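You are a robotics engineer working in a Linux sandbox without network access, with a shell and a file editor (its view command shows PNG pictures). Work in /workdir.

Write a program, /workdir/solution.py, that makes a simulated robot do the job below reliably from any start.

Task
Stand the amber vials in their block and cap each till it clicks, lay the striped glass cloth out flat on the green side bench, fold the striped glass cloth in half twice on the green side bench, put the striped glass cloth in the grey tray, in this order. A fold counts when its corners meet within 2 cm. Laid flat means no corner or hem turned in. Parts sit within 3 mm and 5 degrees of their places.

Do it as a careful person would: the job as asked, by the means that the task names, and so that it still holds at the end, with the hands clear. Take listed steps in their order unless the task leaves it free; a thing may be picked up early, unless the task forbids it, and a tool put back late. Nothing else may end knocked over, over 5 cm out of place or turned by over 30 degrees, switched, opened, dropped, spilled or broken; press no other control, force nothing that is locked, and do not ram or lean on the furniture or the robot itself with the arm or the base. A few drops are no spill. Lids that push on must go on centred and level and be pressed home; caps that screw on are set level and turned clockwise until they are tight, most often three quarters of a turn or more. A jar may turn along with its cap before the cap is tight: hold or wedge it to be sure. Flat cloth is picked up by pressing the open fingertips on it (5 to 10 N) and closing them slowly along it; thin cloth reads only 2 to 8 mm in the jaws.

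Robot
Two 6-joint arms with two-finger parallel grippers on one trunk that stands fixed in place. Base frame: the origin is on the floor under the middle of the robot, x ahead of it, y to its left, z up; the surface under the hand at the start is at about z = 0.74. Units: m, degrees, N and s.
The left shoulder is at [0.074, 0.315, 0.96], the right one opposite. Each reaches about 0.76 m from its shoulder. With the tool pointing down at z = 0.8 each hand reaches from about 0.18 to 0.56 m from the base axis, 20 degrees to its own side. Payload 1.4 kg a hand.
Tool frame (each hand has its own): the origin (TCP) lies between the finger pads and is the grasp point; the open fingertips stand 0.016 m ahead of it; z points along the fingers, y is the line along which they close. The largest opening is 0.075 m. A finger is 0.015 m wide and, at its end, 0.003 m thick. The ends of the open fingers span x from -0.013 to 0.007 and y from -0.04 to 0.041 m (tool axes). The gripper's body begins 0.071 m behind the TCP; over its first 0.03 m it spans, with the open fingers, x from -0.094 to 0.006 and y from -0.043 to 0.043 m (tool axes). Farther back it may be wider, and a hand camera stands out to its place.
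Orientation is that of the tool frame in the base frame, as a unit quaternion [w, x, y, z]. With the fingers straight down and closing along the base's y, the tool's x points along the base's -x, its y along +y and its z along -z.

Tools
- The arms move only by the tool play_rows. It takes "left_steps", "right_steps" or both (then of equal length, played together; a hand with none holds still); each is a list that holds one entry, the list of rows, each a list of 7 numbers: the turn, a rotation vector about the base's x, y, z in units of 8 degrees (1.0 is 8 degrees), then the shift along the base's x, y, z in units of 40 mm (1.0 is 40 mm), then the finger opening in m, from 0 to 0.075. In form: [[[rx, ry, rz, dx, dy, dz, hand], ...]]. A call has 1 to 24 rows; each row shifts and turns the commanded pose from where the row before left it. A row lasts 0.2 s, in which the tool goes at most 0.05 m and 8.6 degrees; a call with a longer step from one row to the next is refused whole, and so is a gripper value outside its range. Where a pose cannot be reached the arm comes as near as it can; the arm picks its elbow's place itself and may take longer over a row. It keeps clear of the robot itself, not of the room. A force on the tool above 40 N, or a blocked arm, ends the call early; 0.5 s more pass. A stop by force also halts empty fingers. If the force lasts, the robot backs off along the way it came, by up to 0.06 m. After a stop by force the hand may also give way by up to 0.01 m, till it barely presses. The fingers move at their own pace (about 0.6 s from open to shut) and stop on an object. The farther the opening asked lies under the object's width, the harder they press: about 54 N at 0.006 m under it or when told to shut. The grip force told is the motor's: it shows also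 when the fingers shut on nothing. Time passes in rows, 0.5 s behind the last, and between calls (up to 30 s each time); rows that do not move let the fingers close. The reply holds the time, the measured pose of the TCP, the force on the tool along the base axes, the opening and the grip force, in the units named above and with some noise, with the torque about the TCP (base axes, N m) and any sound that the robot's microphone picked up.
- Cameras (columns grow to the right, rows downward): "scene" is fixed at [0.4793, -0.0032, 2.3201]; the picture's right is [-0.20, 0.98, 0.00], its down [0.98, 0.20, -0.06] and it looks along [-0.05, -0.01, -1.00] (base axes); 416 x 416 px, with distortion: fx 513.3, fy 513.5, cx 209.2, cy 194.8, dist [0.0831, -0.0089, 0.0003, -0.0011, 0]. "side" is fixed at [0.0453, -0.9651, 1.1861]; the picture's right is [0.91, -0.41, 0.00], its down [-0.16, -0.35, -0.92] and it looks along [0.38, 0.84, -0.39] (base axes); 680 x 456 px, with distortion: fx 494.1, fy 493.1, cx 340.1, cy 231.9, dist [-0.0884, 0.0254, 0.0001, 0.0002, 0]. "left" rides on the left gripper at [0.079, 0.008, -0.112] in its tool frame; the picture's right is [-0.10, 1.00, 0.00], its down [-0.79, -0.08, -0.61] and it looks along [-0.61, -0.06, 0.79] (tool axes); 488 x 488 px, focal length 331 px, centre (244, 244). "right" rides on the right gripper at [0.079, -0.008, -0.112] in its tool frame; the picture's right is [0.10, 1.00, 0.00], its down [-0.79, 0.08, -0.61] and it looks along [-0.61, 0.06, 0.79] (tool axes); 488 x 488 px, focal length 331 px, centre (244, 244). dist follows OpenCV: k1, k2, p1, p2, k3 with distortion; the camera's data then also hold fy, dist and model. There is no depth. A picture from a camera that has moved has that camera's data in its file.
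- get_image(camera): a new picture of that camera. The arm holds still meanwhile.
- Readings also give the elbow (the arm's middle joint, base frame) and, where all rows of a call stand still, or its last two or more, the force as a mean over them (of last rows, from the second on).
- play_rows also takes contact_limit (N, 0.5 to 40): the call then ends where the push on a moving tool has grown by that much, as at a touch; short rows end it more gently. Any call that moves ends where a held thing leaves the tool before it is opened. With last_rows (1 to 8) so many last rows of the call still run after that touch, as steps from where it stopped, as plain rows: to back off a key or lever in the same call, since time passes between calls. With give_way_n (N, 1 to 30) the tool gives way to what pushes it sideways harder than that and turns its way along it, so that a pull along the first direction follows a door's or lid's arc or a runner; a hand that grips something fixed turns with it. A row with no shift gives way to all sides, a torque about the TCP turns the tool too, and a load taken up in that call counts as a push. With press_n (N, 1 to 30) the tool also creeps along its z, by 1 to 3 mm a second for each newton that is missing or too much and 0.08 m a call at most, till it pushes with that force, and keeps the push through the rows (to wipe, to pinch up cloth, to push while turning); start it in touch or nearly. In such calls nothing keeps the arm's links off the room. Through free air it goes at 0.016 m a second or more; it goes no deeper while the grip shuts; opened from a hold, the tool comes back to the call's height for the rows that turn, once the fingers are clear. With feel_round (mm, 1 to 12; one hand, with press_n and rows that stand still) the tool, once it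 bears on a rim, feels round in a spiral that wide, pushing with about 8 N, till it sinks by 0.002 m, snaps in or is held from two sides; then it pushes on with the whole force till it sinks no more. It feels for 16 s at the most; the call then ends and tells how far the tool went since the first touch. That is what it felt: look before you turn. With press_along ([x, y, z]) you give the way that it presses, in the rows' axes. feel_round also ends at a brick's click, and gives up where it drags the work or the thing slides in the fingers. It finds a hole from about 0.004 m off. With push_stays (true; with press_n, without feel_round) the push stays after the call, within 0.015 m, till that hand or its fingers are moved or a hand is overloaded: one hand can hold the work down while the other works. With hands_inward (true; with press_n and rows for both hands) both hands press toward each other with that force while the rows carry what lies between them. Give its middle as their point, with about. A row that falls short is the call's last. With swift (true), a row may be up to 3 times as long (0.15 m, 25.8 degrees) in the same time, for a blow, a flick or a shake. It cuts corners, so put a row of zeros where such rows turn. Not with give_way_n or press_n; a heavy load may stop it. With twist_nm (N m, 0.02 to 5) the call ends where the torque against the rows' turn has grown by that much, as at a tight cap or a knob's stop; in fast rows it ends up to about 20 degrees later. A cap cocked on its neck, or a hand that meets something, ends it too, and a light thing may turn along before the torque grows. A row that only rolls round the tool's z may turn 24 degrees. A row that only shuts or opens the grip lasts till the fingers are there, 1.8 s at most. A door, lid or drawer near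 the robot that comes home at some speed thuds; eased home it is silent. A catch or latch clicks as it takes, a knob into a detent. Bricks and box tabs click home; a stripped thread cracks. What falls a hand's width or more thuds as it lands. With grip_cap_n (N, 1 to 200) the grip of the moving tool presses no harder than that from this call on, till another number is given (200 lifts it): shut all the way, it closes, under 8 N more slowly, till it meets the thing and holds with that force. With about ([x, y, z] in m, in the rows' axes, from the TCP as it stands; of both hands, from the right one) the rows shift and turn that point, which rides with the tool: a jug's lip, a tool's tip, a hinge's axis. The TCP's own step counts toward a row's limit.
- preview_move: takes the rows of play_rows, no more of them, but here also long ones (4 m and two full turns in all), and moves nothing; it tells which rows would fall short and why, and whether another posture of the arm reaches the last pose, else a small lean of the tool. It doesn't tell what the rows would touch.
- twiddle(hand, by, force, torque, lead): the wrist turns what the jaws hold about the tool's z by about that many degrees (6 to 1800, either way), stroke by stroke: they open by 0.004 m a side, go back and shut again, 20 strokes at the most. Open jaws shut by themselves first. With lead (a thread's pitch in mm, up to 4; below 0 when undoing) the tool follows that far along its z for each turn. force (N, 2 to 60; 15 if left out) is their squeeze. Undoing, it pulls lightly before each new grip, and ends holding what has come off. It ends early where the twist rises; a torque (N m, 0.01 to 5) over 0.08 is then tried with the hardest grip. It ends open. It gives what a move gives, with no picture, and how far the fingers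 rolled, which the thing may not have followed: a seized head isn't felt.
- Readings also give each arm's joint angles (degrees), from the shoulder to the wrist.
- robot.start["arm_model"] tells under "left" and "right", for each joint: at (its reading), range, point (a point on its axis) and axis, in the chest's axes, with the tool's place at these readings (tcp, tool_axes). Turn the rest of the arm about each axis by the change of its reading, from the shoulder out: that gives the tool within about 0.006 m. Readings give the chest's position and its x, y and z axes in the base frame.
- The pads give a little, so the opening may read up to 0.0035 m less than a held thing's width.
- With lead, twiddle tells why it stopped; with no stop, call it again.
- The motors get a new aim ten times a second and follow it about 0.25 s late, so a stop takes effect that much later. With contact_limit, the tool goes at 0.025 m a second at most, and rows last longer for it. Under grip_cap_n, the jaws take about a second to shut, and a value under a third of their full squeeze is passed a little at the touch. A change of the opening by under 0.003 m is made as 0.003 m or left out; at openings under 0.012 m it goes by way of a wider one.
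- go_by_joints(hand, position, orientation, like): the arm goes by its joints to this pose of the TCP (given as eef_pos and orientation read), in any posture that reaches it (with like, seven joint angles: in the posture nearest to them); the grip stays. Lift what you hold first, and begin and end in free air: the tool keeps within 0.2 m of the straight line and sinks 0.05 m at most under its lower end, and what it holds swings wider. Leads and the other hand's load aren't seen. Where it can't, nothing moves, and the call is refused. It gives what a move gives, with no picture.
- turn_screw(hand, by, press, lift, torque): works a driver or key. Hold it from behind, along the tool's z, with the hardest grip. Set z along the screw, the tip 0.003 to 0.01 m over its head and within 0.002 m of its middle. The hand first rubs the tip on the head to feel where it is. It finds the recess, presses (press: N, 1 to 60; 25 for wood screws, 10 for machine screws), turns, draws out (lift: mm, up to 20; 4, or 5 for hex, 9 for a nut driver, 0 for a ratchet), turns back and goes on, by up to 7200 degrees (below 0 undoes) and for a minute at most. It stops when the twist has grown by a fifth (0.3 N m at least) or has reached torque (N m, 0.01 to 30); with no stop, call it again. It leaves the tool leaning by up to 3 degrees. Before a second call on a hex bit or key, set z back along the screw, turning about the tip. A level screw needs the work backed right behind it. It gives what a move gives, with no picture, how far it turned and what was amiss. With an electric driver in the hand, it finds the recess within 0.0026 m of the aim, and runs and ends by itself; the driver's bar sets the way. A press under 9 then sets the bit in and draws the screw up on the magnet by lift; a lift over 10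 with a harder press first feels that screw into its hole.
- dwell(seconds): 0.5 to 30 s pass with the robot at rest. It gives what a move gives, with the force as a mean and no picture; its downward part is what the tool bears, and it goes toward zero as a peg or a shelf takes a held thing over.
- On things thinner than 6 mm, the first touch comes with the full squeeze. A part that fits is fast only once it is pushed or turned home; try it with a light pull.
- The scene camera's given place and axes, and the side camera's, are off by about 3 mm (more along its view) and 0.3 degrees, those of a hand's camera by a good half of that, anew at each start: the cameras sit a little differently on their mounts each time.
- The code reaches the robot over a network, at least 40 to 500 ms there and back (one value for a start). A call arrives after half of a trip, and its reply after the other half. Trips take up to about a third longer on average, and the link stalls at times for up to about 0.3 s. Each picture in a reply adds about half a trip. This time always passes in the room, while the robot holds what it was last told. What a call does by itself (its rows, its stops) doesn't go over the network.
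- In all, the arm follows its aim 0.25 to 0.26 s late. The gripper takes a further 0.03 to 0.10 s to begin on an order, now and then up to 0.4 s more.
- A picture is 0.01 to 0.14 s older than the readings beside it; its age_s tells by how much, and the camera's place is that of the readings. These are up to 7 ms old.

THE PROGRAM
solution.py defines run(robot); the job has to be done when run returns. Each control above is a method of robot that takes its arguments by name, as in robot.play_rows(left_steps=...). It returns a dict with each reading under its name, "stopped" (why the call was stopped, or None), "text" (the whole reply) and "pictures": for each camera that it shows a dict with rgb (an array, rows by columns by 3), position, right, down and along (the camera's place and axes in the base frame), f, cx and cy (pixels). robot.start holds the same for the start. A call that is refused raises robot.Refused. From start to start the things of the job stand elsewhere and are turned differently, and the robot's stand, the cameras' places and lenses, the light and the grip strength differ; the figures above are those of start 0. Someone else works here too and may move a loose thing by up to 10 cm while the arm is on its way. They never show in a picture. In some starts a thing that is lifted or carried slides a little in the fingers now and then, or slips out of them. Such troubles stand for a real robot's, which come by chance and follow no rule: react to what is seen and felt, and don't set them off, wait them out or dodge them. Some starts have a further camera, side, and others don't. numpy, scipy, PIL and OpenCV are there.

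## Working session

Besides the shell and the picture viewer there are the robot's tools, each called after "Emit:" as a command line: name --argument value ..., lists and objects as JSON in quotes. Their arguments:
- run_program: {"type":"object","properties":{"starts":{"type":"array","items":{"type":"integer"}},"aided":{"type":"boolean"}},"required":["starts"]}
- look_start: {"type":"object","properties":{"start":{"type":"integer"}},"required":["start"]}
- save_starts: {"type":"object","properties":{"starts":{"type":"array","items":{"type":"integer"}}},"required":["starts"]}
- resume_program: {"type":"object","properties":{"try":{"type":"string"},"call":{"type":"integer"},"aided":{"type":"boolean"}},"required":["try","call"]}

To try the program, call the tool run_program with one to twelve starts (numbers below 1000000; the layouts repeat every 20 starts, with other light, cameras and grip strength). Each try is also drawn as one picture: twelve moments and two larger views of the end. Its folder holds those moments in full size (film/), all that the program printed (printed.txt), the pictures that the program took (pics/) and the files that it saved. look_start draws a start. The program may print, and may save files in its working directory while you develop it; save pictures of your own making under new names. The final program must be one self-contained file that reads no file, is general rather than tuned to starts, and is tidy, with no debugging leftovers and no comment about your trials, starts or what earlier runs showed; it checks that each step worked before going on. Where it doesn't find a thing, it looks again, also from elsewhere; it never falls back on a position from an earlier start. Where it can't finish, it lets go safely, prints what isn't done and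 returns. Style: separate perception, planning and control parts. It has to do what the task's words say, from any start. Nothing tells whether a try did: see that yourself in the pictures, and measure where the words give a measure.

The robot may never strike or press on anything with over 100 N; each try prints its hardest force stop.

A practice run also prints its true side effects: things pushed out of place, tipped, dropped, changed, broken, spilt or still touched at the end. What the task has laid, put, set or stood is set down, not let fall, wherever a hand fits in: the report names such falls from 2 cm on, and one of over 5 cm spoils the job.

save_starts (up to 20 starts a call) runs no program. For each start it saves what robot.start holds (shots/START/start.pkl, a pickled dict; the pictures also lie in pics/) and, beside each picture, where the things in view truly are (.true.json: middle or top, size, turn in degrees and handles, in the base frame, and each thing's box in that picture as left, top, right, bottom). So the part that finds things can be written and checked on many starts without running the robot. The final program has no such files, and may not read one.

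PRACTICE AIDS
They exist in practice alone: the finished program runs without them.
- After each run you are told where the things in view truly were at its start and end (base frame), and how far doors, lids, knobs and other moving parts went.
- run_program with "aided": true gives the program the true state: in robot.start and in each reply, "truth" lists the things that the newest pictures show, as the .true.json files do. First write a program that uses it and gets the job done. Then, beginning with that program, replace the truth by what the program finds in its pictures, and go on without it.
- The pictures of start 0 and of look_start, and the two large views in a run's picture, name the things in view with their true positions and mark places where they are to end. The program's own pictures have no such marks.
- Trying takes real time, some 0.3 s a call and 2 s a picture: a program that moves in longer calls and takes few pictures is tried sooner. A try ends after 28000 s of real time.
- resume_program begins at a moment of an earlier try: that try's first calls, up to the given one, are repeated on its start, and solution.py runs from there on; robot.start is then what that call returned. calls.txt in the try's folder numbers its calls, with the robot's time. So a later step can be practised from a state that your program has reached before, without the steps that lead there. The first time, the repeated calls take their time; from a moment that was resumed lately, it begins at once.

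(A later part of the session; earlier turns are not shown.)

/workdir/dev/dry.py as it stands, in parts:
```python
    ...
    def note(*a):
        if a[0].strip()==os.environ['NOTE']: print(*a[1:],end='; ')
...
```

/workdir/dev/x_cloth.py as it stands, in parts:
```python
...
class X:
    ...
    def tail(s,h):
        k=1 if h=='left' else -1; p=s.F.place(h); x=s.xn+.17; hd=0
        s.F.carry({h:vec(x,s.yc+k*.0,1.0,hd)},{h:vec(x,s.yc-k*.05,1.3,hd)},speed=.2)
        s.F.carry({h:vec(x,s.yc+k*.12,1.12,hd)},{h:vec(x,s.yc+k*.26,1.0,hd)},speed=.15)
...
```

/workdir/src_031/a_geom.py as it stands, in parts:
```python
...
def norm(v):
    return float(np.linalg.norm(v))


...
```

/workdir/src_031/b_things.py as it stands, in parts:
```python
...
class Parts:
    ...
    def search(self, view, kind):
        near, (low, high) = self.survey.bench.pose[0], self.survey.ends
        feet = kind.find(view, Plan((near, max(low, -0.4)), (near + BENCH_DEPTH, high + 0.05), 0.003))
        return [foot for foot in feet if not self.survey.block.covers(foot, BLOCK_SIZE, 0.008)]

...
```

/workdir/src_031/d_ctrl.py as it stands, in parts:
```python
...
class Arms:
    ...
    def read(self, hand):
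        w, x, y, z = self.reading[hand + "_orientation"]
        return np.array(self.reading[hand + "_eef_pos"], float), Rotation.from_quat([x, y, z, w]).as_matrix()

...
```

Emit:
run_program --starts '[520,521,522,523,524,525,526,527,528,529,530,531]' --aided true

```text
start 520: the program ran to its end; ended at 900 s after 586 calls; force stops 1, the hardest at 40 N; side effects: none; picture: runs/032_start520/film.png
truly, at the start (base frame, m): amber vial middle [0.515, 0.42, 0.766], turned 52.0 degrees; amber vial middle [0.289, 0.198, 0.766], turned 8.0 degrees; amber vial middle [0.665, 0.475, 0.766], turned -99.0 degrees; amber vial middle [0.597, 0.507, 0.766], turned 42.0 degrees; white snap cap middle [0.367, 0.4, 0.746], turned 42.0 degrees; white snap cap middle [0.497, 0.167, 0.746], turned -69.0 degrees; white snap cap middle [0.316, 0.267, 0.746], turned 51.0 degrees; white snap cap middle [0.392, 0.197, 0.746], turned -103.0 degrees; striped glass cloth middle [0.489, -0.044, 0.763], its own corners [[0.587, -0.025, 0.741], [0.57, -0.131, 0.741], [0.483, -0.042, 0.785], [0.416, 0.075, 0.742]], 23% lying open; green side bench top [0.542, 0.01, 0.74], turned -90.0 degrees; grey tray top [0.472, -0.409, 0.744], turned -94.0 degrees; long vial block middle [0.442, 0.38, 0.751], turned -90.0 degrees
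truly, at the end (base frame, m): amber vial middle [0.566, 0.427, 0.772], turned 9.0 degrees; amber vial middle [0.525, 0.427, 0.772], turned -56.0 degrees; amber vial middle [0.65, 0.429, 0.772], turned -177.0 degrees; amber vial middle [0.608, 0.428, 0.772], turned -31.0 degrees; white snap cap middle [0.566, 0.427, 0.795], turned -65.0 degrees; white snap cap middle [0.65, 0.429, 0.795], turned -141.0 degrees; white snap cap middle [0.525, 0.427, 0.795], turned -30.0 degrees; white snap cap middle [0.608, 0.428, 0.795], turned -175.0 degrees; striped glass cloth middle [0.378, -0.212, 0.747], its own corners [[0.46, -0.097, 0.755], [0.44, -0.131, 0.758], [0.461, -0.102, 0.745], [0.464, -0.101, 0.746]], 26% lying open; green side bench top [0.542, 0.01, 0.74], turned -90.0 degrees; grey tray top [0.378, -0.216, 0.744], turned -1.0 degrees; grey tray middle [0.378, -0.216, 0.755], turned -1.0 degrees

start 521: the program ran to its end; ended at 762 s after 529 calls; force stops 0; side effects: none; picture: runs/032_start521/film.png
truly, at the start (base frame, m): amber vial middle [0.39, 0.589, 0.766], turned -47.0 degrees; amber vial middle [0.596, 0.54, 0.766], turned -127.0 degrees; amber vial middle [0.554, 0.588, 0.766], turned 1.0 degrees; amber vial middle [0.515, 0.471, 0.766], turned -142.0 degrees; white snap cap middle [0.446, 0.196, 0.746], turned 1.0 degrees; white snap cap middle [0.294, 0.512, 0.746], turned -32.0 degrees; white snap cap middle [0.317, 0.378, 0.746], turned 79.0 degrees; white snap cap middle [0.262, 0.36, 0.746], turned 68.0 degrees; striped glass cloth middle [0.484, 0.062, 0.76], its own corners [[0.588, 0.021, 0.741], [0.509, -0.054, 0.762], [0.453, 0.102, 0.785], [0.49, 0.187, 0.741]], 23% lying open; green side bench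 top [0.542, 0.01, 0.74], turned -90.0 degrees; grey tray top [0.496, -0.39, 0.744], turned -80.0 degrees; long vial block middle [0.442, 0.38, 0.751], turned -90.0 degrees
truly, at the end (base frame, m): amber vial middle [0.526, 0.426, 0.772], turned -177.0 degrees; amber vial middle [0.652, 0.427, 0.772], turned 142.0 degrees; amber vial middle [0.61, 0.427, 0.772], turned -78.0 degrees; amber vial middle [0.567, 0.426, 0.772], turned 108.0 degrees; white snap cap middle [0.652, 0.427, 0.795], turned 167.0 degrees; white snap cap middle [0.61, 0.427, 0.795], turned -164.0 degrees; white snap cap middle [0.567, 0.426, 0.795], turned -28.0 degrees; white snap cap middle [0.526, 0.426, 0.795], turned -38.0 degrees; striped glass cloth middle [0.386, -0.22, 0.749], its own corners [[0.47, -0.093, 0.755], [0.46, -0.116, 0.754], [0.463, -0.108, 0.745], [0.468, -0.119, 0.747]], 26% lying open; green side bench top [0.542, 0.01, 0.74], turned -90.0 degrees; grey tray top [0.386, -0.215, 0.744], turned -1.0 degrees; grey tray middle [0.386, -0.215, 0.755], turned -1.0 degrees

start 522: the program ran to its end; ended at 760 s after 459 calls; force stops 1, the hardest at 40 N; side effects: none; picture: runs/032_start522/film.png
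truly, at the start (base frame, m): amber vial middle [0.512, 0.531, 0.766], turned -118.0 degrees; amber vial middle [0.303, 0.291, 0.766], turned -128.0 degrees; amber vial middle [0.478, 0.473, 0.766], turned 55.0 degrees; amber vial middle [0.538, 0.198, 0.766], turned 138.0 degrees; white snap cap middle [0.268, 0.493, 0.746], turned -164.0 degrees; white snap cap middle [0.308, 0.362, 0.746], turned 178.0 degrees; white snap cap middle [0.442, 0.258, 0.746], turned 18.0 degrees; white snap cap middle [0.512, 0.348, 0.746], turned 155.0 degrees; striped glass cloth middle [0.437, -0.021, 0.76], its own corners [[0.548, -0.038, 0.741], [0.484, -0.122, 0.741], [0.432, -0.01, 0.783], [0.366, 0.124, 0.741]], 26% lying open; green side bench top [0.492, 0.01, 0.74], turned -90.0 degrees; grey tray top [0.461, -0.309, 0.744], turned -107.0 degrees; long vial block middle [0.392, 0.38, 0.751], turned -90.0 degrees; grey tray middle [0.461, -0.309, 0.755], turned -107.0 degrees
truly, at the end (base frame, m): amber vial middle [0.649, 0.431, 0.772], turned 117.0 degrees; amber vial middle [0.523, 0.43, 0.772], turned 144.0 degrees; amber vial middle [0.565, 0.43, 0.772], turned -16.0 degrees; amber vial middle [0.607, 0.43, 0.772], turned 100.0 degrees; white snap cap middle [0.565, 0.43, 0.795], turned 64.0 degrees; white snap cap middle [0.523, 0.43, 0.795], turned 85.0 degrees; white snap cap middle [0.607, 0.43, 0.795], turned -66.0 degrees; white snap cap middle [0.649, 0.431, 0.795], turned 60.0 degrees; striped glass cloth middle [0.381, -0.214, 0.748], its own corners [[0.467, -0.101, 0.76], [0.448, -0.119, 0.779], [0.467, -0.109, 0.745], [0.468, -0.113, 0.75]], 26% lying open; green side bench top [0.492, 0.01, 0.74], turned -90.0 degrees; grey tray top [0.377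, -0.211, 0.744], turned -2.0 degrees; grey tray middle [0.377, -0.211, 0.755], turned -2.0 degrees

start 523: the program ran to its end; ended at 796 s after 502 calls; force stops 1, the hardest at 40 N; side effects: none; picture: runs/032_start523/film.png
truly, at the start (base frame, m): amber vial middle [0.589, 0.37, 0.766], turned -1.0 degrees; amber vial middle [0.299, 0.215, 0.766], turned -170.0 degrees; amber vial middle [0.594, 0.02, 0.766], turned -37.0 degrees; amber vial middle [0.457, 0.054, 0.766], turned -140.0 degrees; white snap cap middle [0.333, 0.09, 0.746], turned -95.0 degrees; white snap cap middle [0.347, 0.157, 0.746], turned 167.0 degrees; white snap cap middle [0.52, 0.288, 0.746], turned -81.0 degrees; white snap cap middle [0.371, 0.25, 0.746], turned 100.0 degrees; striped glass cloth middle [0.508, -0.197, 0.761], its own corners [[0.609, -0.224, 0.741], [0.53, -0.302, 0.758], [0.479, -0.16, 0.791], [0.506, -0.051, 0.746]], 24% lying open; grey tray top [0.476, -0.535, 0.744], turned -71.0 degrees; long vial block middle [0.442, 0.18, 0.751], turned -90.0 degrees
truly, at the end (base frame, m): amber vial middle [0.563, 0.42, 0.772], turned 71.0 degrees; amber vial middle [0.648, 0.419, 0.772], turned -61.0 degrees; amber vial middle [0.521, 0.42, 0.772], turned 118.0 degrees; amber vial middle [0.605, 0.42, 0.772], turned 2.0 degrees; white snap cap middle [0.563, 0.42, 0.795], turned 23.0 degrees; white snap cap middle [0.605, 0.42, 0.795], turned -78.0 degrees; white snap cap middle [0.521, 0.42, 0.795], turned 10.0 degrees; white snap cap middle [0.648, 0.419, 0.795], turned -162.0 degrees; striped glass cloth middle [0.375, -0.214, 0.747], its own corners [[0.451, -0.098, 0.746], [0.453, -0.098, 0.751], [0.459, -0.099, 0.751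], [0.455, -0.103, 0.756]], 26% lying open; green side bench top [0.542, -0.19, 0.74], turned -90.0 degrees; grey tray top [0.376, -0.212, 0.744], turned -1.0 degrees; grey tray middle [0.376, -0.212, 0.755], turned -1.0 degrees

start 524: the program ran to its end; ended at 1022 s after 660 calls; force stops 1, the hardest at 40 N; side effects: none; picture: runs/032_start524/film.png
truly, at the start (base frame, m): amber vial middle [0.343, 0.385, 0.766], turned -177.0 degrees; amber vial middle [0.585, 0.19, 0.766], turned 149.0 degrees; amber vial middle [0.355, 0.505, 0.766], turned -74.0 degrees; amber vial middle [0.368, 0.283, 0.766], turned 83.0 degrees; white snap cap middle [0.422, 0.194, 0.746], turned -39.0 degrees; white snap cap middle [0.353, 0.214, 0.746], turned 129.0 degrees; white snap cap middle [0.435, 0.528, 0.746], turned 178.0 degrees; white snap cap middle [0.635, 0.428, 0.746], turned -114.0 degrees; striped glass cloth middle [0.466, 0.012, 0.761], its own corners [[0.581, -0.015, 0.741], [0.501, -0.1, 0.746], [0.477, 0.011, 0.805], [0.438, 0.166, 0.745]], 25% lying open; green side bench top [0.542, -0.04, 0.74], turned -90.0 degrees; grey tray top [0.43, -0.48, 0.744], turned -91.0 degrees; long vial block middle [0.442, 0.33, 0.751], turned -90.0 degrees
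truly, at the end (base frame, m): amber vial middle [0.525, 0.427, 0.772], turned 77.0 degrees; amber vial middle [0.65, 0.429, 0.772], turned 114.0 degrees; amber vial middle [0.609, 0.428, 0.772], turned -159.0 degrees; amber vial middle [0.566, 0.428, 0.772], turned -7.0 degrees; white snap cap middle [0.566, 0.428, 0.795], turned -51.0 degrees; white snap cap middle [0.525, 0.427, 0.795], turned 71.0 degrees; white snap cap middle [0.609, 0.428, 0.795], turned 96.0 degrees; white snap cap middle [0.65, 0.429, 0.795], turned 143.0 degrees; striped glass cloth middle [0.383, -0.197, 0.748], its own corners [[0.468, -0.078, 0.75], [0.462, -0.094, 0.751], [0.464, -0.09, 0.745], [0.467, -0.092, 0.746]], 26% lying open; green side bench top [0.542, -0.04, 0.74], turned -90.0 degrees; grey tray top [0.376, -0.197, 0.744], turned -1.0 degrees; grey tray middle [0.376, -0.197, 0.755], turned -1.0 degrees

start 525: the program ran to its end; ended at 908 s after 576 calls; force stops 1, the hardest at 40 N; side effects: none; picture: runs/032_start525/film.png
truly, at the start (base frame, m): amber vial middle [0.258, 0.205, 0.766], turned -9.0 degrees; amber vial middle [0.273, 0.491, 0.766], turned -31.0 degrees; amber vial middle [0.413, 0.296, 0.766], turned -133.0 degrees; amber vial middle [0.57, 0.171, 0.766], turned 60.0 degrees; white snap cap middle [0.489, 0.101, 0.746], turned 49.0 degrees; white snap cap middle [0.411, 0.352, 0.746], turned 86.0 degrees; white snap cap middle [0.316, 0.122, 0.746], turned 114.0 degrees; white snap cap middle [0.25, 0.27, 0.746], turned -152.0 degrees; striped glass cloth middle [0.382, -0.09, 0.762], its own corners [[0.491, -0.076, 0.741], [0.468, -0.182, 0.741], [0.373, -0.079, 0.777], [0.285, 0.022, 0.741]], 28% lying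 open; grey tray top [0.391, -0.409, 0.744], turned -105.0 degrees; long vial block middle [0.342, 0.28, 0.751], turned -90.0 degrees; grey tray middle [0.391, -0.409, 0.755], turned -105.0 degrees
truly, at the end (base frame, m): amber vial middle [0.649, 0.427, 0.772], turned 105.0 degrees; amber vial middle [0.607, 0.428, 0.772], turned 56.0 degrees; amber vial middle [0.566, 0.428, 0.772], turned -43.0 degrees; amber vial middle [0.523, 0.428, 0.772], turned 154.0 degrees; white snap cap middle [0.523, 0.428, 0.795], turned 164.0 degrees; white snap cap middle [0.566, 0.428, 0.795], turned 166.0 degrees; white snap cap middle [0.607, 0.428, 0.795], turned -131.0 degrees; white snap cap middle [0.649, 0.427, 0.795], turned 16.0 degrees; striped glass cloth middle [0.38, -0.211, 0.748], its own corners [[0.463, -0.1, 0.746], [0.462, -0.105, 0.756], [0.467, -0.102, 0.745], [0.449, -0.114, 0.747]], 26% lying open; green side bench top [0.442, -0.09, 0.74], turned -90.0 degrees; grey tray top [0.377, -0.216, 0.744], turned -2.0 degrees; grey tray middle [0.377, -0.216, 0.755], turned -2.0 degrees

start 526: the program ran to its end; ended at 1088 s after 677 calls; force stops 0; side effects: none; picture: runs/032_start526/film.png
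truly, at the start (base frame, m): amber vial middle [0.404, 0.37, 0.766], turned 63.0 degrees; amber vial middle [0.602, 0.161, 0.766], turned -163.0 degrees; amber vial middle [0.351, 0.264, 0.766], turned -37.0 degrees; amber vial middle [0.685, 0.243, 0.766], turned 32.0 degrees; white snap cap middle [0.484, 0.112, 0.746], turned 130.0 degrees; white snap cap middle [0.652, 0.122, 0.746], turned -30.0 degrees; white snap cap middle [0.602, 0.332, 0.746], turned 6.0 degrees; white snap cap middle [0.401, 0.43, 0.746], turned -67.0 degrees; striped glass cloth middle [0.552, -0.146, 0.759], its own corners [[0.655, -0.107, 0.741], [0.653, -0.216, 0.741], [0.506, -0.116, 0.757], [0.436, -0.028, 0.742]], 26% lying open; green side bench top [0.592, -0.09, 0.74], turned -90.0 degrees; grey tray top [0.511, -0.412, 0.744], turned -64.0 degrees; long vial block middle [0.492, 0.28, 0.751], turned -90.0 degrees
truly, at the end (base frame, m): amber vial middle [0.607, 0.422, 0.772], turned 140.0 degrees; amber vial middle [0.564, 0.424, 0.772], turned -19.0 degrees; amber vial middle [0.648, 0.422, 0.772], turned 57.0 degrees; amber vial middle [0.522, 0.425, 0.772], turned 157.0 degrees; white snap cap middle [0.607, 0.422, 0.795], turned -117.0 degrees; white snap cap middle [0.522, 0.425, 0.795], turned 116.0 degrees; white snap cap middle [0.564, 0.424, 0.795], turned 131.0 degrees; white snap cap middle [0.648, 0.422, 0.795], turned -1.0 degrees; striped glass cloth middle [0.398, -0.211, 0.747], its own corners [[0.473, -0.101, 0.745], [0.48, -0.1, 0.745], [0.481, -0.096, 0.758], [0.479, -0.114, 0.764]], 26% lying open; green side bench top [0.592, -0.09, 0.74], turned -90.0 degrees; grey tray top [0.401, -0.202, 0.744], turned -1.0 degrees; grey tray middle [0.401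, -0.202, 0.755], turned -1.0 degrees

start 527: the program ran to its end; ended at 695 s after 462 calls; force stops 0; side effects: none; picture: runs/032_start527/film.png
truly, at the start (base frame, m): amber vial middle [0.541, 0.066, 0.766], turned -22.0 degrees; amber vial middle [0.47, 0.073, 0.766], turned -141.0 degrees; amber vial middle [0.579, 0.162, 0.766], turned -103.0 degrees; amber vial middle [0.532, 0.317, 0.766], turned 67.0 degrees; white snap cap middle [0.303, 0.295, 0.746], turned -77.0 degrees; white snap cap middle [0.304, 0.354, 0.746], turned 104.0 degrees; white snap cap middle [0.507, 0.418, 0.746], turned -124.0 degrees; white snap cap middle [0.314, 0.163, 0.746], turned -4.0 degrees; striped glass cloth middle [0.376, -0.227, 0.762], its own corners [[0.482, -0.216, 0.741], [0.461, -0.315, 0.747], [0.358, -0.245, 0.778], [0.328, -0.105, 0.741]], 24% lying open; green side bench top [0.492, -0.14, 0.74], turned -90.0 degrees; grey tray top [0.432, -0.514, 0.744], turned -74.0 degrees; long vial block middle [0.392, 0.23, 0.751], turned -90.0 degrees; grey tray middle [0.432, -0.514, 0.755], turned -74.0 degrees
truly, at the end (base frame, m): amber vial middle [0.566, 0.424, 0.772], turned 83.0 degrees; amber vial middle [0.651, 0.422, 0.772], turned -22.0 degrees; amber vial middle [0.524, 0.424, 0.772], turned -9.0 degrees; amber vial middle [0.609, 0.422, 0.772], turned -135.0 degrees; white snap cap middle [0.651, 0.422, 0.795], turned 12.0 degrees; white snap cap middle [0.609, 0.422, 0.795], turned 171.0 degrees; white snap cap middle [0.524, 0.424, 0.795], turned -50.0 degrees; white snap cap middle [0.566, 0.424, 0.795], turned 102.0 degrees; striped glass cloth middle [0.398, -0.198, 0.75], its own corners [[0.479,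 -0.08, 0.745], [0.487, -0.081, 0.746], [0.484, -0.084, 0.762], [0.482, -0.131, 0.756]], 27% lying open; green side bench top [0.492, -0.14, 0.74], turned -90.0 degrees; grey tray top [0.386, -0.203, 0.744], turned -1.0 degrees; grey tray middle [0.386, -0.203, 0.755], turned -1.0 degrees

start 528: the program ran to its end; ended at 1027 s after 714 calls; force stops 0; side effects: none; picture: runs/032_start528/film.png
truly, at the start (base frame, m): amber vial middle [0.352, 0.773, 0.766], turned 168.0 degrees; amber vial middle [0.424, 0.754, 0.766], turned 126.0 degrees; amber vial middle [0.639, 0.532, 0.766], turned -143.0 degrees; amber vial middle [0.301, 0.307, 0.766], turned -81.0 degrees; white snap cap middle [0.403, 0.313, 0.746], turned -37.0 degrees; white snap cap middle [0.514, 0.544, 0.746], turned 130.0 degrees; white snap cap middle [0.313, 0.543, 0.746], turned 125.0 degrees; white snap cap middle [0.49, 0.682, 0.746], turned 89.0 degrees; striped glass cloth middle [0.458, 0.165, 0.761], its own corners [[0.574, 0.171, 0.741], [0.547, 0.069, 0.747], [0.44, 0.181, 0.794], [0.399, 0.3, 0.741]], 26% lying open; grey tray top [0.455, -0.147, 0.744], turned -90.0 degrees; grey tray middle [0.455, -0.147, 0.755], turned -90.0 degrees; long vial block middle [0.392, 0.53, 0.751], turned -90.0 degrees
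truly, at the end (base frame, m): amber vial middle [0.392, 0.508, 0.772], turned 140.0 degrees; amber vial middle [0.392, 0.551, 0.772], turned 109.0 degrees; amber vial middle [0.391, 0.592, 0.772], turned -135.0 degrees; amber vial middle [0.392, 0.467, 0.772], turned -80.0 degrees; white snap cap middle [0.392, 0.467, 0.795], turned -89.0 degrees; white snap cap middle [0.392, 0.551, 0.795], turned 92.0 degrees; white snap cap middle [0.392, 0.508, 0.795], turned 42.0 degrees; white snap cap middle [0.391, 0.592, 0.795], turned 28.0 degrees; striped glass cloth middle [0.39, -0.207, 0.747], its own corners [[0.479, -0.099, 0.755], [0.473, -0.107, 0.754], [0.485, -0.106, 0.745], [0.488, -0.106, 0.746]], 27% lying open; green side bench top [0.492, 0.16, 0.74], turned -90.0 degrees; grey tray top [0.388, -0.205, 0.744], turned -1.0 degrees; grey tray middle [0.388, -0.205, 0.755], turned -1.0 degrees; long vial block middle [0.392, 0.53, 0.751], turned -90.0 degrees

start 529: the program ran to its end; ended at 1073 s after 555 calls; force stops 1, the hardest at 40 N; side effects: none; picture: runs/032_start529/film.png
truly, at the start (base frame, m): amber vial middle [0.523, 0.394, 0.766], turned 145.0 degrees; amber vial middle [0.408, 0.372, 0.766], turned 6.0 degrees; amber vial middle [0.633, 0.032, 0.766], turned 15.0 degrees; amber vial middle [0.244, 0.224, 0.766], turned 166.0 degrees; white snap cap middle [0.333, 0.451, 0.746], turned 93.0 degrees; white snap cap middle [0.492, 0.165, 0.746], turned 51.0 degrees; white snap cap middle [0.295, 0.215, 0.746], turned -14.0 degrees; white snap cap middle [0.605, 0.186, 0.746], turned -94.0 degrees; striped glass cloth middle [0.403, -0.215, 0.763], its own corners [[0.511, -0.236, 0.741], [0.452,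 -0.331, 0.741], [0.393, -0.2, 0.781], [0.354, -0.07, 0.741]], 25% lying open; green side bench top [0.492, -0.14, 0.74], turned -90.0 degrees; grey tray top [0.505, -0.545, 0.744], turned -94.0 degrees; long vial block middle [0.392, 0.23, 0.751], turned -90.0 degrees
truly, at the end (base frame, m): amber vial middle [0.566, 0.421, 0.772], turned -137.0 degrees; amber vial middle [0.608, 0.42, 0.772], turned 123.0 degrees; amber vial middle [0.524, 0.421, 0.772], turned 171.0 degrees; amber vial middle [0.65, 0.419, 0.772], turned -82.0 degrees; white snap cap middle [0.608, 0.42, 0.795], turned 152.0 degrees; white snap cap middle [0.566, 0.421, 0.795], turned 157.0 degrees; white snap cap middle [0.65, 0.419, 0.795], turned 94.0 degrees; white snap cap middle [0.524, 0.421, 0.795], turned 8.0 degrees; striped glass cloth middle [0.379, -0.204, 0.748], its own corners [[0.461, -0.087, 0.753], [0.46, -0.111, 0.77], [0.464, -0.098, 0.745], [0.437, -0.13, 0.748]], 26% lying open; green side bench top [0.492, -0.14, 0.74], turned -90.0 degrees; grey tray top [0.376, -0.207, 0.744], turned -1.0 degrees; grey tray middle [0.376, -0.207, 0.755], turned -1.0 degrees

start 530: the program ran to its end; ended at 886 s after 576 calls; force stops 1, the hardest at 40 N; side effects: none; picture: runs/032_start530/film.png
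truly, at the start (base frame, m): amber vial middle [0.547, 0.601, 0.766], turned 95.0 degrees; amber vial middle [0.438, 0.768, 0.766], turned -45.0 degrees; amber vial middle [0.282, 0.803, 0.766], turned 100.0 degrees; amber vial middle [0.566, 0.736, 0.766], turned -168.0 degrees; white snap cap middle [0.317, 0.576, 0.746], turned -165.0 degrees; white snap cap middle [0.291, 0.678, 0.746], turned -72.0 degrees; white snap cap middle [0.506, 0.534, 0.746], turned -97.0 degrees; white snap cap middle [0.394, 0.395, 0.746], turned -45.0 degrees; striped glass cloth middle [0.405, 0.214, 0.762], its own corners [[0.516, 0.213, 0.741], [0.479, 0.123, 0.741], [0.381, 0.224, 0.754], [0.354, 0.362, 0.743]], 25% lying open; green side bench top [0.492, 0.26, 0.74], turned -90.0 degrees; grey tray top [0.52, -0.15, 0.744], turned -116.0 degrees; long vial block middle [0.392, 0.63, 0.751], turned -90.0 degrees; grey tray middle [0.52, -0.15, 0.755], turned -116.0 degrees
truly, at the end (base frame, m): amber vial middle [0.392, 0.609, 0.772], turned 94.0 degrees; amber vial middle [0.392, 0.652, 0.772], turned -117.0 degrees; amber vial middle [0.392, 0.567, 0.772], turned 33.0 degrees; amber vial middle [0.393, 0.694, 0.772], turned 113.0 degrees; white snap cap middle [0.392, 0.609, 0.795], turned 108.0 degrees; white snap cap middle [0.392, 0.652, 0.795], turned -131.0 degrees; white snap cap middle [0.393, 0.694, 0.795], turned -134.0 degrees; white snap cap middle [0.392, 0.567, 0.795], turned -61.0 degrees; striped glass cloth middle [0.388, -0.209, 0.748], its own corners [[0.475, -0.092, 0.749], [0.473, -0.107, 0.749], [0.47, -0.101, 0.745], [0.471, -0.106, 0.746]], 26% lying open; green side bench top [0.492, 0.26, 0.74], turned -90.0 degrees; grey tray top [0.375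, -0.215, 0.744], turned -2.0 degrees; grey tray middle [0.375, -0.215, 0.755], turned -2.0 degrees; long vial block middle [0.392, 0.63, 0.751], turned -90.0 degrees

start 531: the program ran to its end; ended at 1120 s after 688 calls; force stops 0; side effects: none; picture: runs/032_start531/film.png
truly, at the start (base frame, m): amber vial middle [0.621, 0.35, 0.766], turned -74.0 degrees; amber vial middle [0.336, 0.228, 0.766], turned 165.0 degrees; amber vial middle [0.695, 0.428, 0.766], turned -136.0 degrees; amber vial middle [0.542, 0.373, 0.766], turned 64.0 degrees; white snap cap middle [0.402, 0.044, 0.746], turned -166.0 degrees; white snap cap middle [0.462, 0.104, 0.746], turned -14.0 degrees; white snap cap middle [0.609, 0.121, 0.746], turned -149.0 degrees; white snap cap middle [0.313, 0.372, 0.746], turned -126.0 degrees; striped glass cloth middle [0.48, -0.158, 0.759], its own corners [[0.594, -0.168, 0.741], [0.553, -0.256, 0.741], [0.469, -0.158, 0.77], [0.453, -0.004, 0.741]], 27% lying open; green side bench top [0.542, -0.09, 0.74], turned -90.0 degrees; grey tray top [0.462, -0.444, 0.744], turned -111.0 degrees; long vial block middle [0.442, 0.28, 0.751], turned -90.0 degrees; grey tray middle [0.462, -0.444, 0.755], turned -111.0 degrees
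truly, at the end (base frame, m): amber vial middle [0.568, 0.424, 0.772], turned 49.0 degrees; amber vial middle [0.652, 0.422, 0.772], turned -92.0 degrees; amber vial middle [0.526, 0.424, 0.772], turned -38.0 degrees; amber vial middle [0.61, 0.423, 0.772], turned 134.0 degrees; white snap cap middle [0.61, 0.423, 0.795], turned -40.0 degrees; white snap cap middle [0.568, 0.424, 0.795], turned 141.0 degrees; white snap cap middle [0.526, 0.424, 0.795], turned -42.0 degrees; white snap cap middle [0.652, 0.422, 0.795], turned -54.0 degrees; striped glass cloth middle [0.383, -0.199, 0.748], its own corners [[0.462, -0.086, 0.745], [0.466, -0.084, 0.746], [0.469, -0.087, 0.757], [0.473, -0.113, 0.748]], 27% lying open; green side bench top [0.542, -0.09, 0.74], turned -90.0 degrees; grey tray top [0.38, -0.207, 0.744], turned -1.0 degrees; grey tray middle [0.38, -0.207, 0.755], turned -1.0 degrees
```

```bash
cd /workdir; cat > dev/sm.py <<'EOF'
import re,sys,glob,numpy as np
def C(l): return np.array(eval(re.search(r'\[\[.*\]\]',l).group(0)),float)
def dm(c): return int(max(np.linalg.norm(a-b) for a in c for b in c))
for d in sorted(glob.glob('/workdir/runs/%s_start*'%sys.argv[1])):
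    if sys.argv[2:] and d[-3:] not in sys.argv[2:]: continue
    out=[];st='';L=open(d+'/note.txt',errors='ignore').read().split('\n'); T=None
    for l in L:
        if l.startswith('VIALS'): out.append('vials@%s'%l.split()[-1])
        elif l.startswith('V '): st=l.split()[1]; out.append('\n   %s%s'%(st,re.search(r"'m': (\[.*\])",l).group(1).replace(' ','')) +('' if st=='hang' else 's'+re.search(r"'side': (-?\d)",l).group(1)))
        elif l.startswith('  tail'): out.append('tail(%s)'%l.split()[-1].replace('np.float64(','').strip(')'))
        elif l.startswith('  taut'): out.append('taut'+l.split()[-1])
        elif l.startswith('  lifted') and not st=='' : out.append('o'+'/'.join('%.1f'%(1e3*float(x)) for x in re.findall(r'0\.\d+',l)))
        elif l.startswith('TROUBLE') or l.startswith('CRASH'): out.append('['+l[:60]+']')
        elif l.startswith('IRON'): out.append('\n   '+l)
        elif l.startswith(('FOLD','STOW')): st=l[:6]; out.append('\n   '+l)
        elif l.startswith('T look') and '[[' in l: T=C(l); n=l.split()[3]
        elif l.startswith('Q '):
            if st[:4] in('FOLD','STOW'):
                if T is not None: out.append('#%s -> %s'%(n,dm(T) if st!='FOLD 1' else [int(np.linalg.norm(T[i]-T[j])) for i,j in((0,1),(2,3))]))
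            else: out.append('#%s -> %s'%(n if T is not None else '',re.sub(r'\s+',' ',l[2:]).replace('. ',' ').replace('0.','.')))
        elif l.startswith('  mismatch'): out.append('mm'+l.split()[-1])
        elif l.startswith('   #') and 'stopped' in l: out.append('{'+re.sub(r'.*stopped.: .','',l)[:28]+'}')
    print(d[-3:],' '.join(out))
EOF
python3 dev/sm.py 032
```

```text
520 {stopped in row 2 (left hand)} {stopped in row 2 (left hand)} vials@381.4 #305 -> .23 [114 202 164 23.] [-.09 0 .47 .21] 44 20  
   hang[0.66] o2.1 tail(0.91) o1.8 taut0.550 #350 -> .56 [546 325 455 14.] [0 0 .96 0 ] 95 17  
   edge[0.0,0.96]s-1 o2.4/2.4 taut0.426 #377 -> .94 [472 330 458 295.] [.9 .91 .63 0 ] 13 22  
   edge[0.9,0.91]s1 o2.4/2.1 taut0.427 #405 -> .99 [448 327 474 326.] [.95 .8 .87 .86] 18 1  
   edge[0.95,0.8]s1 o2.4/3.0 taut0.392 #432 -> .97 [460 299 474 326.] [.8 0 .88 .84] 23 3  
   edge[0.84,0.88]s-1 o2.1/2.4 taut0.428 #462 -> .98 [458 299 472 324.] [.93 0 .92 .82] 32 3  
   IRON 1 #479 -> .99 [456 318 472 326.] [.93 .26 .9 .86] 17 2  
   IRON 1 #496 -> 1.00 [456 322 471 329.] [.92 .34 .9 .84] 14 3  
   FOLD 1 {stopped in row 7 (left hand)} o2.1/2.1 #523 -> [32, 4] mm1.65 
   FOLD 2 o2.4 #549 -> 44 mm0.97 
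   STOW 58.0 0.008 {stopped in row 7 (right hand} o2.4 #586 -> 40 mm0.84
521 vials@349.3 #301 -> .23 [147 163 113 245.] [0 0 0 .38] 70 8  
   hang[0.42] o2.0 tail(0.92) o0.0 [TROUBLE tail the fingers did not catch the cloth] tail(0.88) o2.0 taut0.573 #364 -> .54 [562 305 443 2.] [0 0 .94 0 ] 103 14  
   edge[0.0,0.94]s-1 o2.8/2.0 taut0.426 #394 -> .98 [465 333 473 305.] [.92 .95 .91 .09] 11 4  
   edge[0.92,0.95]s1 o2.4/2.0 taut0.424 #422 -> .97 [464 324 476 318.] [.66 .89 .93 .89] 12 5  
   edge[0.89,0.93]s-1 o2.0/2.4 taut0.422 #450 -> .99 [468 330 472 328.] [.88 .95 .78 .66] 7 5  
   FOLD 1 o2.4/2.0 #470 -> [6, 5] mm0.56 
   FOLD 2 o2.4 #494 -> 32 mm2.38 
   STOW 42.0 0.016 o2.8 #529 -> 27 mm2.19
522 {stopped in row 2 (left hand)} vials@360.9 #274 -> .26 [115 254 148 234.] [0 .28 0 0 ] 44 20  
   hang[0.36] o2.1 tail(0.89) o1.8 taut0.550 #317 -> .55 [552 315 453 3.] [0 0 .97 0 ] 87 11  
   edge[0.0,0.97]s-1 o2.1/2.4 taut0.446 #346 -> .98 [467 332 464 326.] [.9 .95 .88 .28] 13 13  
   edge[0.9,0.95]s1 o2.4/2.1 taut0.421 #376 -> .99 [470 324 470 33.] [.92 .91 .88 .79] 8 5  
   FOLD 1 o2.1/2.1 #398 -> [4, 13] mm0.53 
   FOLD 2 o3.0 #423 -> 53 mm1.90 
   STOW 58.0 0.0 {stopped in row 8 (right hand} o3.3 #459 -> 40 mm1.09
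523 {stopped in row 2 (left hand)} {stopped in row 2 (left hand)} vials@409.4 #310 -> .25 [156 144 243 164.] [.08 0 0 .7 ] 64 13  
   hang[0.7] o2.2 tail(0.68) o1.3 taut0.577 #357 -> .54 [512 313 447 12.] [ 0 -.12 .95 0 ] 81 20  
   edge[0.0,0.95]s-1 o2.5/2.2 taut0.421 #384 -> .90 [475 332 444 303.] [.91 .94 .46 0 ] 17 27  
   edge[0.91,0.94]s1 o2.2/1.9 taut0.422 #412 -> .99 [470 328 474 326.] [.88 .9 .91 .94] 5 5 flat 
   FOLD 1 {stopped in row 7 (left hand)} o2.2/2.2 #439 -> [10, 8] mm0.90 
   FOLD 2 o5.8 #464 -> 19 mm0.63 
   STOW 58.0 0.008 {stopped in row 7 (right hand} o3.4 #502 -> 11 mm0.72
524 [TROUBLE the vial did not go in 0.0232] [TROUBLE the fingers did not get round the cap 0.044] [TROUBLE the cap is not where it was 0.0752] {stopped in row 2 (left hand)} {stopped in row 2 (left hand)} vials@438.0 #359 -> .25 [125 263 144 209.] [.46 0 0 .21] 52 33  
   hang[0.46] o2.4 tail(0.89) o0.0 [TROUBLE tail the fingers did not catch the cloth] tail(0.01) tail(-0.35) o2.0 taut0.519 tail(0.22) tail(0.25) tail(0.26) o2.4 taut0.511 tail(0.91) {stopped in row 3 (right hand} [TROUBLE tail the hands were stopped: stopped in row 3 (right] tail(-0.37) tail(-0.21) o2.8 taut0.508 #519 -> .54 [520 326 462 7.] [0 0 .97 0 ] 72 20  
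   edge[0.0,0.97]s-1 o2.4/2.4 taut0.426 #546 -> .92 [467 319 449 29.] [ .96 .88 .72 -.22] 15 12  
   edge[0.96,0.88]s1 o2.4/2.0 taut0.426 #576 -> .97 [460 328 470 322.] [.91 .97 .9 .86] 7 5 flat 
   FOLD 1 o2.4/2.4 #598 -> [6, 6] mm1.12 
   FOLD 2 o3.2 #624 -> 25 mm2.22 
   STOW 42.0 0.016 {stopped in row 7 (right hand} o2.4 #660 -> 17 mm1.22
525 {stopped in row 2 (left hand)} {stopped in row 2 (left hand)} {stopped in row 2 (left hand)} vials@297.4 #264 -> .28 [112 268 112 269.] [.34 0 0 0 ] 54 4  
   hang[0.34] o2.7 tail(0.0) tail(0.0) tail(0.4) o2.2 taut0.493 tail(0.14) tail(0.53) o2.7 taut0.511 tail(0.19) tail(0.06) tail(0.32) o2.3 taut0.523 #400 -> .56 [526 326 426 19.] [ 0 0 .95 -.1 ] 99 14  
   edge[-0.1,0.95]s-1 o3.2/2.3 taut0.428 #426 -> .92 [469 332 431 318.] [.85 .91 .89 .45] 20 32  
   edge[0.85,0.91]s1 o2.7/2.0 taut0.422 #454 -> .97 [466 328 425 321.] [.87 .9 .92 0 ] 29 1  
   IRON 3 #471 -> .98 [468 330 428 327.] [.92 .94 .94 .63] 30 2  
   IRON 3 #489 -> .98 [466 332 422 33.] [.88 .87 .95 .58] 33 2  
   FOLD 1 {stopped in row 7 (right hand} o2.1/2.0 #515 -> [6, 31] mm3.86 
   FOLD 2 o3.8 #541 -> 26 mm1.25 
   STOW 58.0 0.0 {stopped in row 9 (right hand} o2.7 #576 -> 21 mm0.75
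526 {stopped in row 2 (left hand)} [TROUBLE the cap did not go in 0.0268] {stopped in row 2 (left hand)} vials@474.4 #382 -> .27 [121 237 109 26.] [ 0 0 0 -.36] 72 9  
   hang[0.73] o2.0 tail(0.0) tail(0.0) tail(0.0) o2.8 taut0.522 tail(-0.04) tail(0.69) o2.8 taut0.502 tail(0.13) tail(0.13) tail(0.15) o2.0 taut0.543 #517 -> .54 [544 260 438 33.] [ 0 -.35 .93 -.58] 124 17  
   edge[0.0,0.93]s-1 o2.8/2.4 taut0.429 #544 -> .82 [470 333 470 177.] [.02 .95 .83 0 ] 39 47  
   edge[0.02,0.95]s1 o2.4/2.0 taut0.430 #574 -> .95 [466 328 476 289.] [.13 .93 .95 .42] 12 8  
   IRON 3 #594 -> .96 [466 330 474 295.] [.29 .93 .96 .58] 10 2  
   FOLD 1 o2.2/2.2 #616 -> [6, 6] mm1.80 
   FOLD 2 o3.2 #643 -> 28 mm1.59 
   STOW 58.0 0.008 o3.6 #677 -> 23 mm1.36
527 {stopped in row 2 (left hand)} {stopped in row 2 (left hand)} vials@299.6 #259 -> .23 [214 128 229 94.] [-.17 0 0 .39] 69 40  
   hang[0.39] o1.9 tail(0.84) o1.9 taut0.555 #310 -> .57 [554 332 454 16.] [0 .48 .97 0 ] 57 6  
   edge[0.0,0.97]s-1 o2.4/2.4 taut0.415 #338 -> .95 [458 325 458 317.] [.92 .7 .87 .07] 18 21  
   IRON 1 #356 -> .97 [467 332 462 321.] [.93 .89 .89 0 ] 12 21  
   edge[0.93,0.89]s1 o2.4/2.4 taut0.427 #384 -> .99 [466 332 472 33.] [.91 .9 .87 .91] 6 4 flat 
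   FOLD 1 o2.2/2.2 #404 -> [10, 9] mm0.57 
   FOLD 2 o2.4 #428 -> 32 mm1.48 
   STOW 42.0 0.016 o2.2 #462 -> 52 mm2.06
528 {stopped in row 2 (left hand)} {stopped in row 2 (left hand)} vials@401.4 #329 -> .26 [158 278 108 22.] [.58 0 .46 0 ] 44 32  
   hang[0.58] o1.7 tail(0.91) o1.7 taut0.566 #376 -> .55 [540 317 448 18.] [0 0 .95 0 ] 89 10  
   edge[0.0,0.95]s-1 o10.2/3.1 taut0.419 #402 -> .97 [469 322 464 316.] [.91 .9 .65 .54] 11 11  
   edge[0.91,0.9]s1 o2.4/1.7 taut0.430 #432 -> .98 [464 326 406 341.] [.93 .86 .91 0 ] 53 5  
   IRON 3 #452 -> .98 [462 328 403 341.] [.88 .86 .92 0 ] 55 5  
   IRON 3 #471 -> .99 [465 329 405 342.] [.9 .85 .91 0 ] 55 5  
   edge[0.9,0.85]s1 o2.4/1.7 taut0.419 #501 -> .98 [466 330 412 335.] [.85 .94 .92 0 ] 50 3  
   IRON 3 #520 -> .99 [468 332 408 342.] [.9 .93 .9 0 ] 51 4  
   IRON 3 #537 -> .99 [468 332 406 343.] [.89 .93 .88 0 ] 54 4  
   edge[0.89,0.93]s1 o2.7/2.4 taut0.432 #565 -> .98 [464 330 466 28.] [.89 .93 .87 0 ] 47 3  
   IRON 3 #582 -> .99 [464 330 459 287.] [.92 .93 .89 0 ] 46 2  
   IRON 3 #600 -> .99 [464 330 463 283.] [.92 .94 .9 0 ] 47 2  
   edge[0.92,0.94]s1 o2.4/2.0 taut0.420 #630 -> .98 [468 330 418 338.] [.9 .93 .9 0 ] 44 2  
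   FOLD 1 o2.0/2.0 #651 -> [6, 11] mm0.87 
   FOLD 2 o3.1 #677 -> 82 mm0.94 
   STOW 58.0 0.0 o3.1 #714 -> 17 mm0.88
529 {stopped in row 2 (left hand)} {stopped in row 2 (left hand)} vials@420.7 #281 -> .25 [ 77 265 155 233.] [ 0 0 -.3 .2] 56 32  
   hang[0.2] o3.3 tail(0.68) o2.2 taut0.429 tail(0.77) o2.2 taut0.530 #356 -> .56 [566 19 311 459.] [0 0 0 .93] 71 17  
   hang[0.93] o2.2 tail(-0.27) tail(-0.0) tail(-0.32) o4.1 taut0.532 #415 -> .53 [504 324 445 19.] [0 0 .96 0 ] 91 22  
   edge[0.0,0.96]s-1 o3.3/2.2 taut0.418 #440 -> .87 [457 332 422 29.] [ .96 .92 .43 -.39] 16 27  
   edge[0.96,0.92]s1 o2.2/1.5 taut0.408 #468 -> .98 [456 334 448 321.] [.94 .95 .91 0 ] 24 6  
   FOLD 1 {stopped in row 7 (left hand)} o2.2/2.2 #494 -> [9, 41] mm2.35 
   FOLD 2 o3.3 #520 -> 56 mm1.69 
   STOW 58.0 0.008 {stopped in row 8 (right hand} o2.6 #555 -> 49 mm1.44
530 {stopped in row 2 (left hand)} [TROUBLE the vial has moved 0.0749] [TROUBLE the cap is not where it was 0.0746] vials@528.0 #386 -> .25 [ 89 269 113 24.] [ 0 .13 -.03 .02] 76 20  
   hang[0.61] o2.1 tail(0.92) o1.8 taut0.562 #433 -> .55 [515 296 415 37.] [0 .5 .95 0 ] 61 16  
   edge[0.0,0.95]s-1 o3.4/2.6 taut0.418 #460 -> .75 [460 332 434 171.] [.92 .9 .79 0 ] 25 35  
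   edge[0.92,0.9]s1 o2.3/2.1 taut0.422 #488 -> .99 [468 324 470 324.] [.92 .91 .84 .86] 9 2 flat 
   FOLD 1 o2.1/2.3 #510 -> [8, 12] mm0.90 
   FOLD 2 o2.6 #537 -> 33 mm2.57 
   STOW 42.0 0.016 {stopped in row 6 (right hand} o1.8 #576 -> 15 mm1.95
531 [TROUBLE the vial has moved 0.0749] {stopped in row 2 (left hand)} vials@435.3 #367 -> .27 [148 269 141 181.] [.6 0 0 0 ] 62 58  
   hang[0.6] o2.2 tail(-0.16) tail(-0.59) tail(-0.63) {stopped in row 6 (left hand)} o1.4 taut0.509 tail(-0.15) tail(-0.15) tail(-0.2) o2.4 taut0.529 [TROUBLE the hands were stopped: right hand out of reach, app] #484 -> .34 [ 68 403 74 424.] [.67 0 0 0 ] 69 18  
   hang[0.67] o2.2 tail(0.45) tail(0.1) tail(0.66) o4.1 taut0.551 #547 -> .54 [546 307 451 17.] [0 0 .96 0 ] 91 8  
   edge[0.0,0.96]s-1 o2.6/2.2 taut0.383 #577 -> .81 [452 331 454 208.] [.04 .79 .9 0 ] 53 62  
   edge[0.04,0.79]s1 o2.4/2.4 taut0.431 #606 -> .90 [466 332 472 276.] [-.27 .92 .85 .76] 13 16  
   FOLD 1 o2.2/2.2 #628 -> [4, 5] mm1.08 
   FOLD 2 o2.6 #654 -> 16 mm1.84 
   STOW 58.0 0.0 o1.9 #688 -> 29 mm1.59
```

```bash
cd /workdir; python3 dev/t_f3.py 032 | cut -c1-200; grep -h "offset" runs/032_start*/note.txt | tr '\n' ' '; cat dev/sheet.py
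```

```text
032_start520 #549  op 2.4 edge-c -16 hem-c 0 bottom moved [1,0] top-bottom [-24,-32,14] [-5,4,14] at  [ 5. -7. 12.]
032_start521 #494  op 2.4 edge-c 3 hem-c 1 bottom moved [2,-20] top-bottom [-10,2,19] [-2,23,19] at  [  4. -11.  11.]
032_start522 #423  op 3.0 edge-c 0 hem-c 3 bottom moved [4,-8] top-bottom [-29,-29,28] [-2,13,16] at  [ 4. -8. 12.]
032_start523 #464  op 5.8 edge-c -4 hem-c 2 bottom moved [4,2] top-bottom [0,-10,16] [7,-2,10] at  [ 5. -2. 10.]
032_start524 #624  op 3.2 edge-c -1 hem-c 1 bottom moved [3,6] top-bottom [-12,4,6] [-6,22,2] at  [ 4. -0. 12.]
032_start525 #541  op 3.8 edge-c -1 hem-c 10 bottom moved [-1,4] top-bottom [3,2,18] [9,10,11] at  [ 4. -5. 12.]
032_start526 #643  op 3.2 edge-c 3 hem-c 5 bottom moved [-2,10] top-bottom [-7,-14,21] [1,10,15] at  [ 4. -6. 13.]
032_start527 #428  op 2.4 edge-c -2 hem-c 2 bottom moved [3,4] top-bottom [-1,-24,21] [5,-1,19] at  [ 4. -5. 11.]
032_start528 #677  op 3.1 edge-c -1 hem-c 1 bottom moved [8,2] top-bottom [-8,2,20] [-50,-58,26] at  [ 3. -5. 11.]
032_start529 #520  op 3.3 edge-c -2 hem-c 16 bottom moved [2,-10] top-bottom [10,11,22] [12,34,6] at  [ 5. -5. 12.]
032_start530 #537  op 2.6 edge-c 1 hem-c 4 bottom moved [0,-16] top-bottom [-11,10,12] [-4,28,9] at  [  4. -10.  12.]
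032_start531 #654  op 2.6 edge-c 0 hem-c 3 bottom moved [3,2] top-bottom [0,-14,8] [4,2,12] at  [ 5. -5. 11.]
  offset 12.0   offset 22.5   offset 15.0   offset 4.0   offset 3.5   offset 8.5   offset 11.0   offset 10.8   offset 10.0   offset 12.5   offset 22.0   offset 9.5 # sheet.py RUN cols scale start[:first[:last]] ... -> dev/m0.png of the mosaics
import sys,glob,cv2,numpy as np
run,cols,k=sys.argv[1],int(sys.argv[2]),float(sys.argv[3]); ims=[]
for a in sys.argv[4:]:
    p=a.split(':'); fs=sorted(glob.glob('/workdir/runs/%s_start%s/m0*.jpg'%(run,p[0]))+glob.glob('/workdir/runs/%s_start%s/m1*.jpg'%(run,p[0])))
    fs=fs[int(p[1]) if len(p)>1 else 0:int(p[2]) if len(p)>2 else None]
    ims+=[cv2.resize(cv2.imread(f),None,fx=k,fy=k,interpolation=cv2.INTER_AREA) for f in fs]
h,w=ims[0].shape[:2]; ims=[cv2.resize(i,(w,h)) for i in ims]+[np.zeros((h,w,3),np.uint8)]*(-len(ims)%cols)
cv2.imwrite('/workdir/dev/m0.png',np.vstack([np.hstack(ims[i:i+cols]) for i in range(0,len(ims),cols)]))
```

```bash
cd /workdir; python3 dev/sheet.py 032 6 0.5 524:0:11 525:0:10 526:0:9
```

```text
(no output)
```

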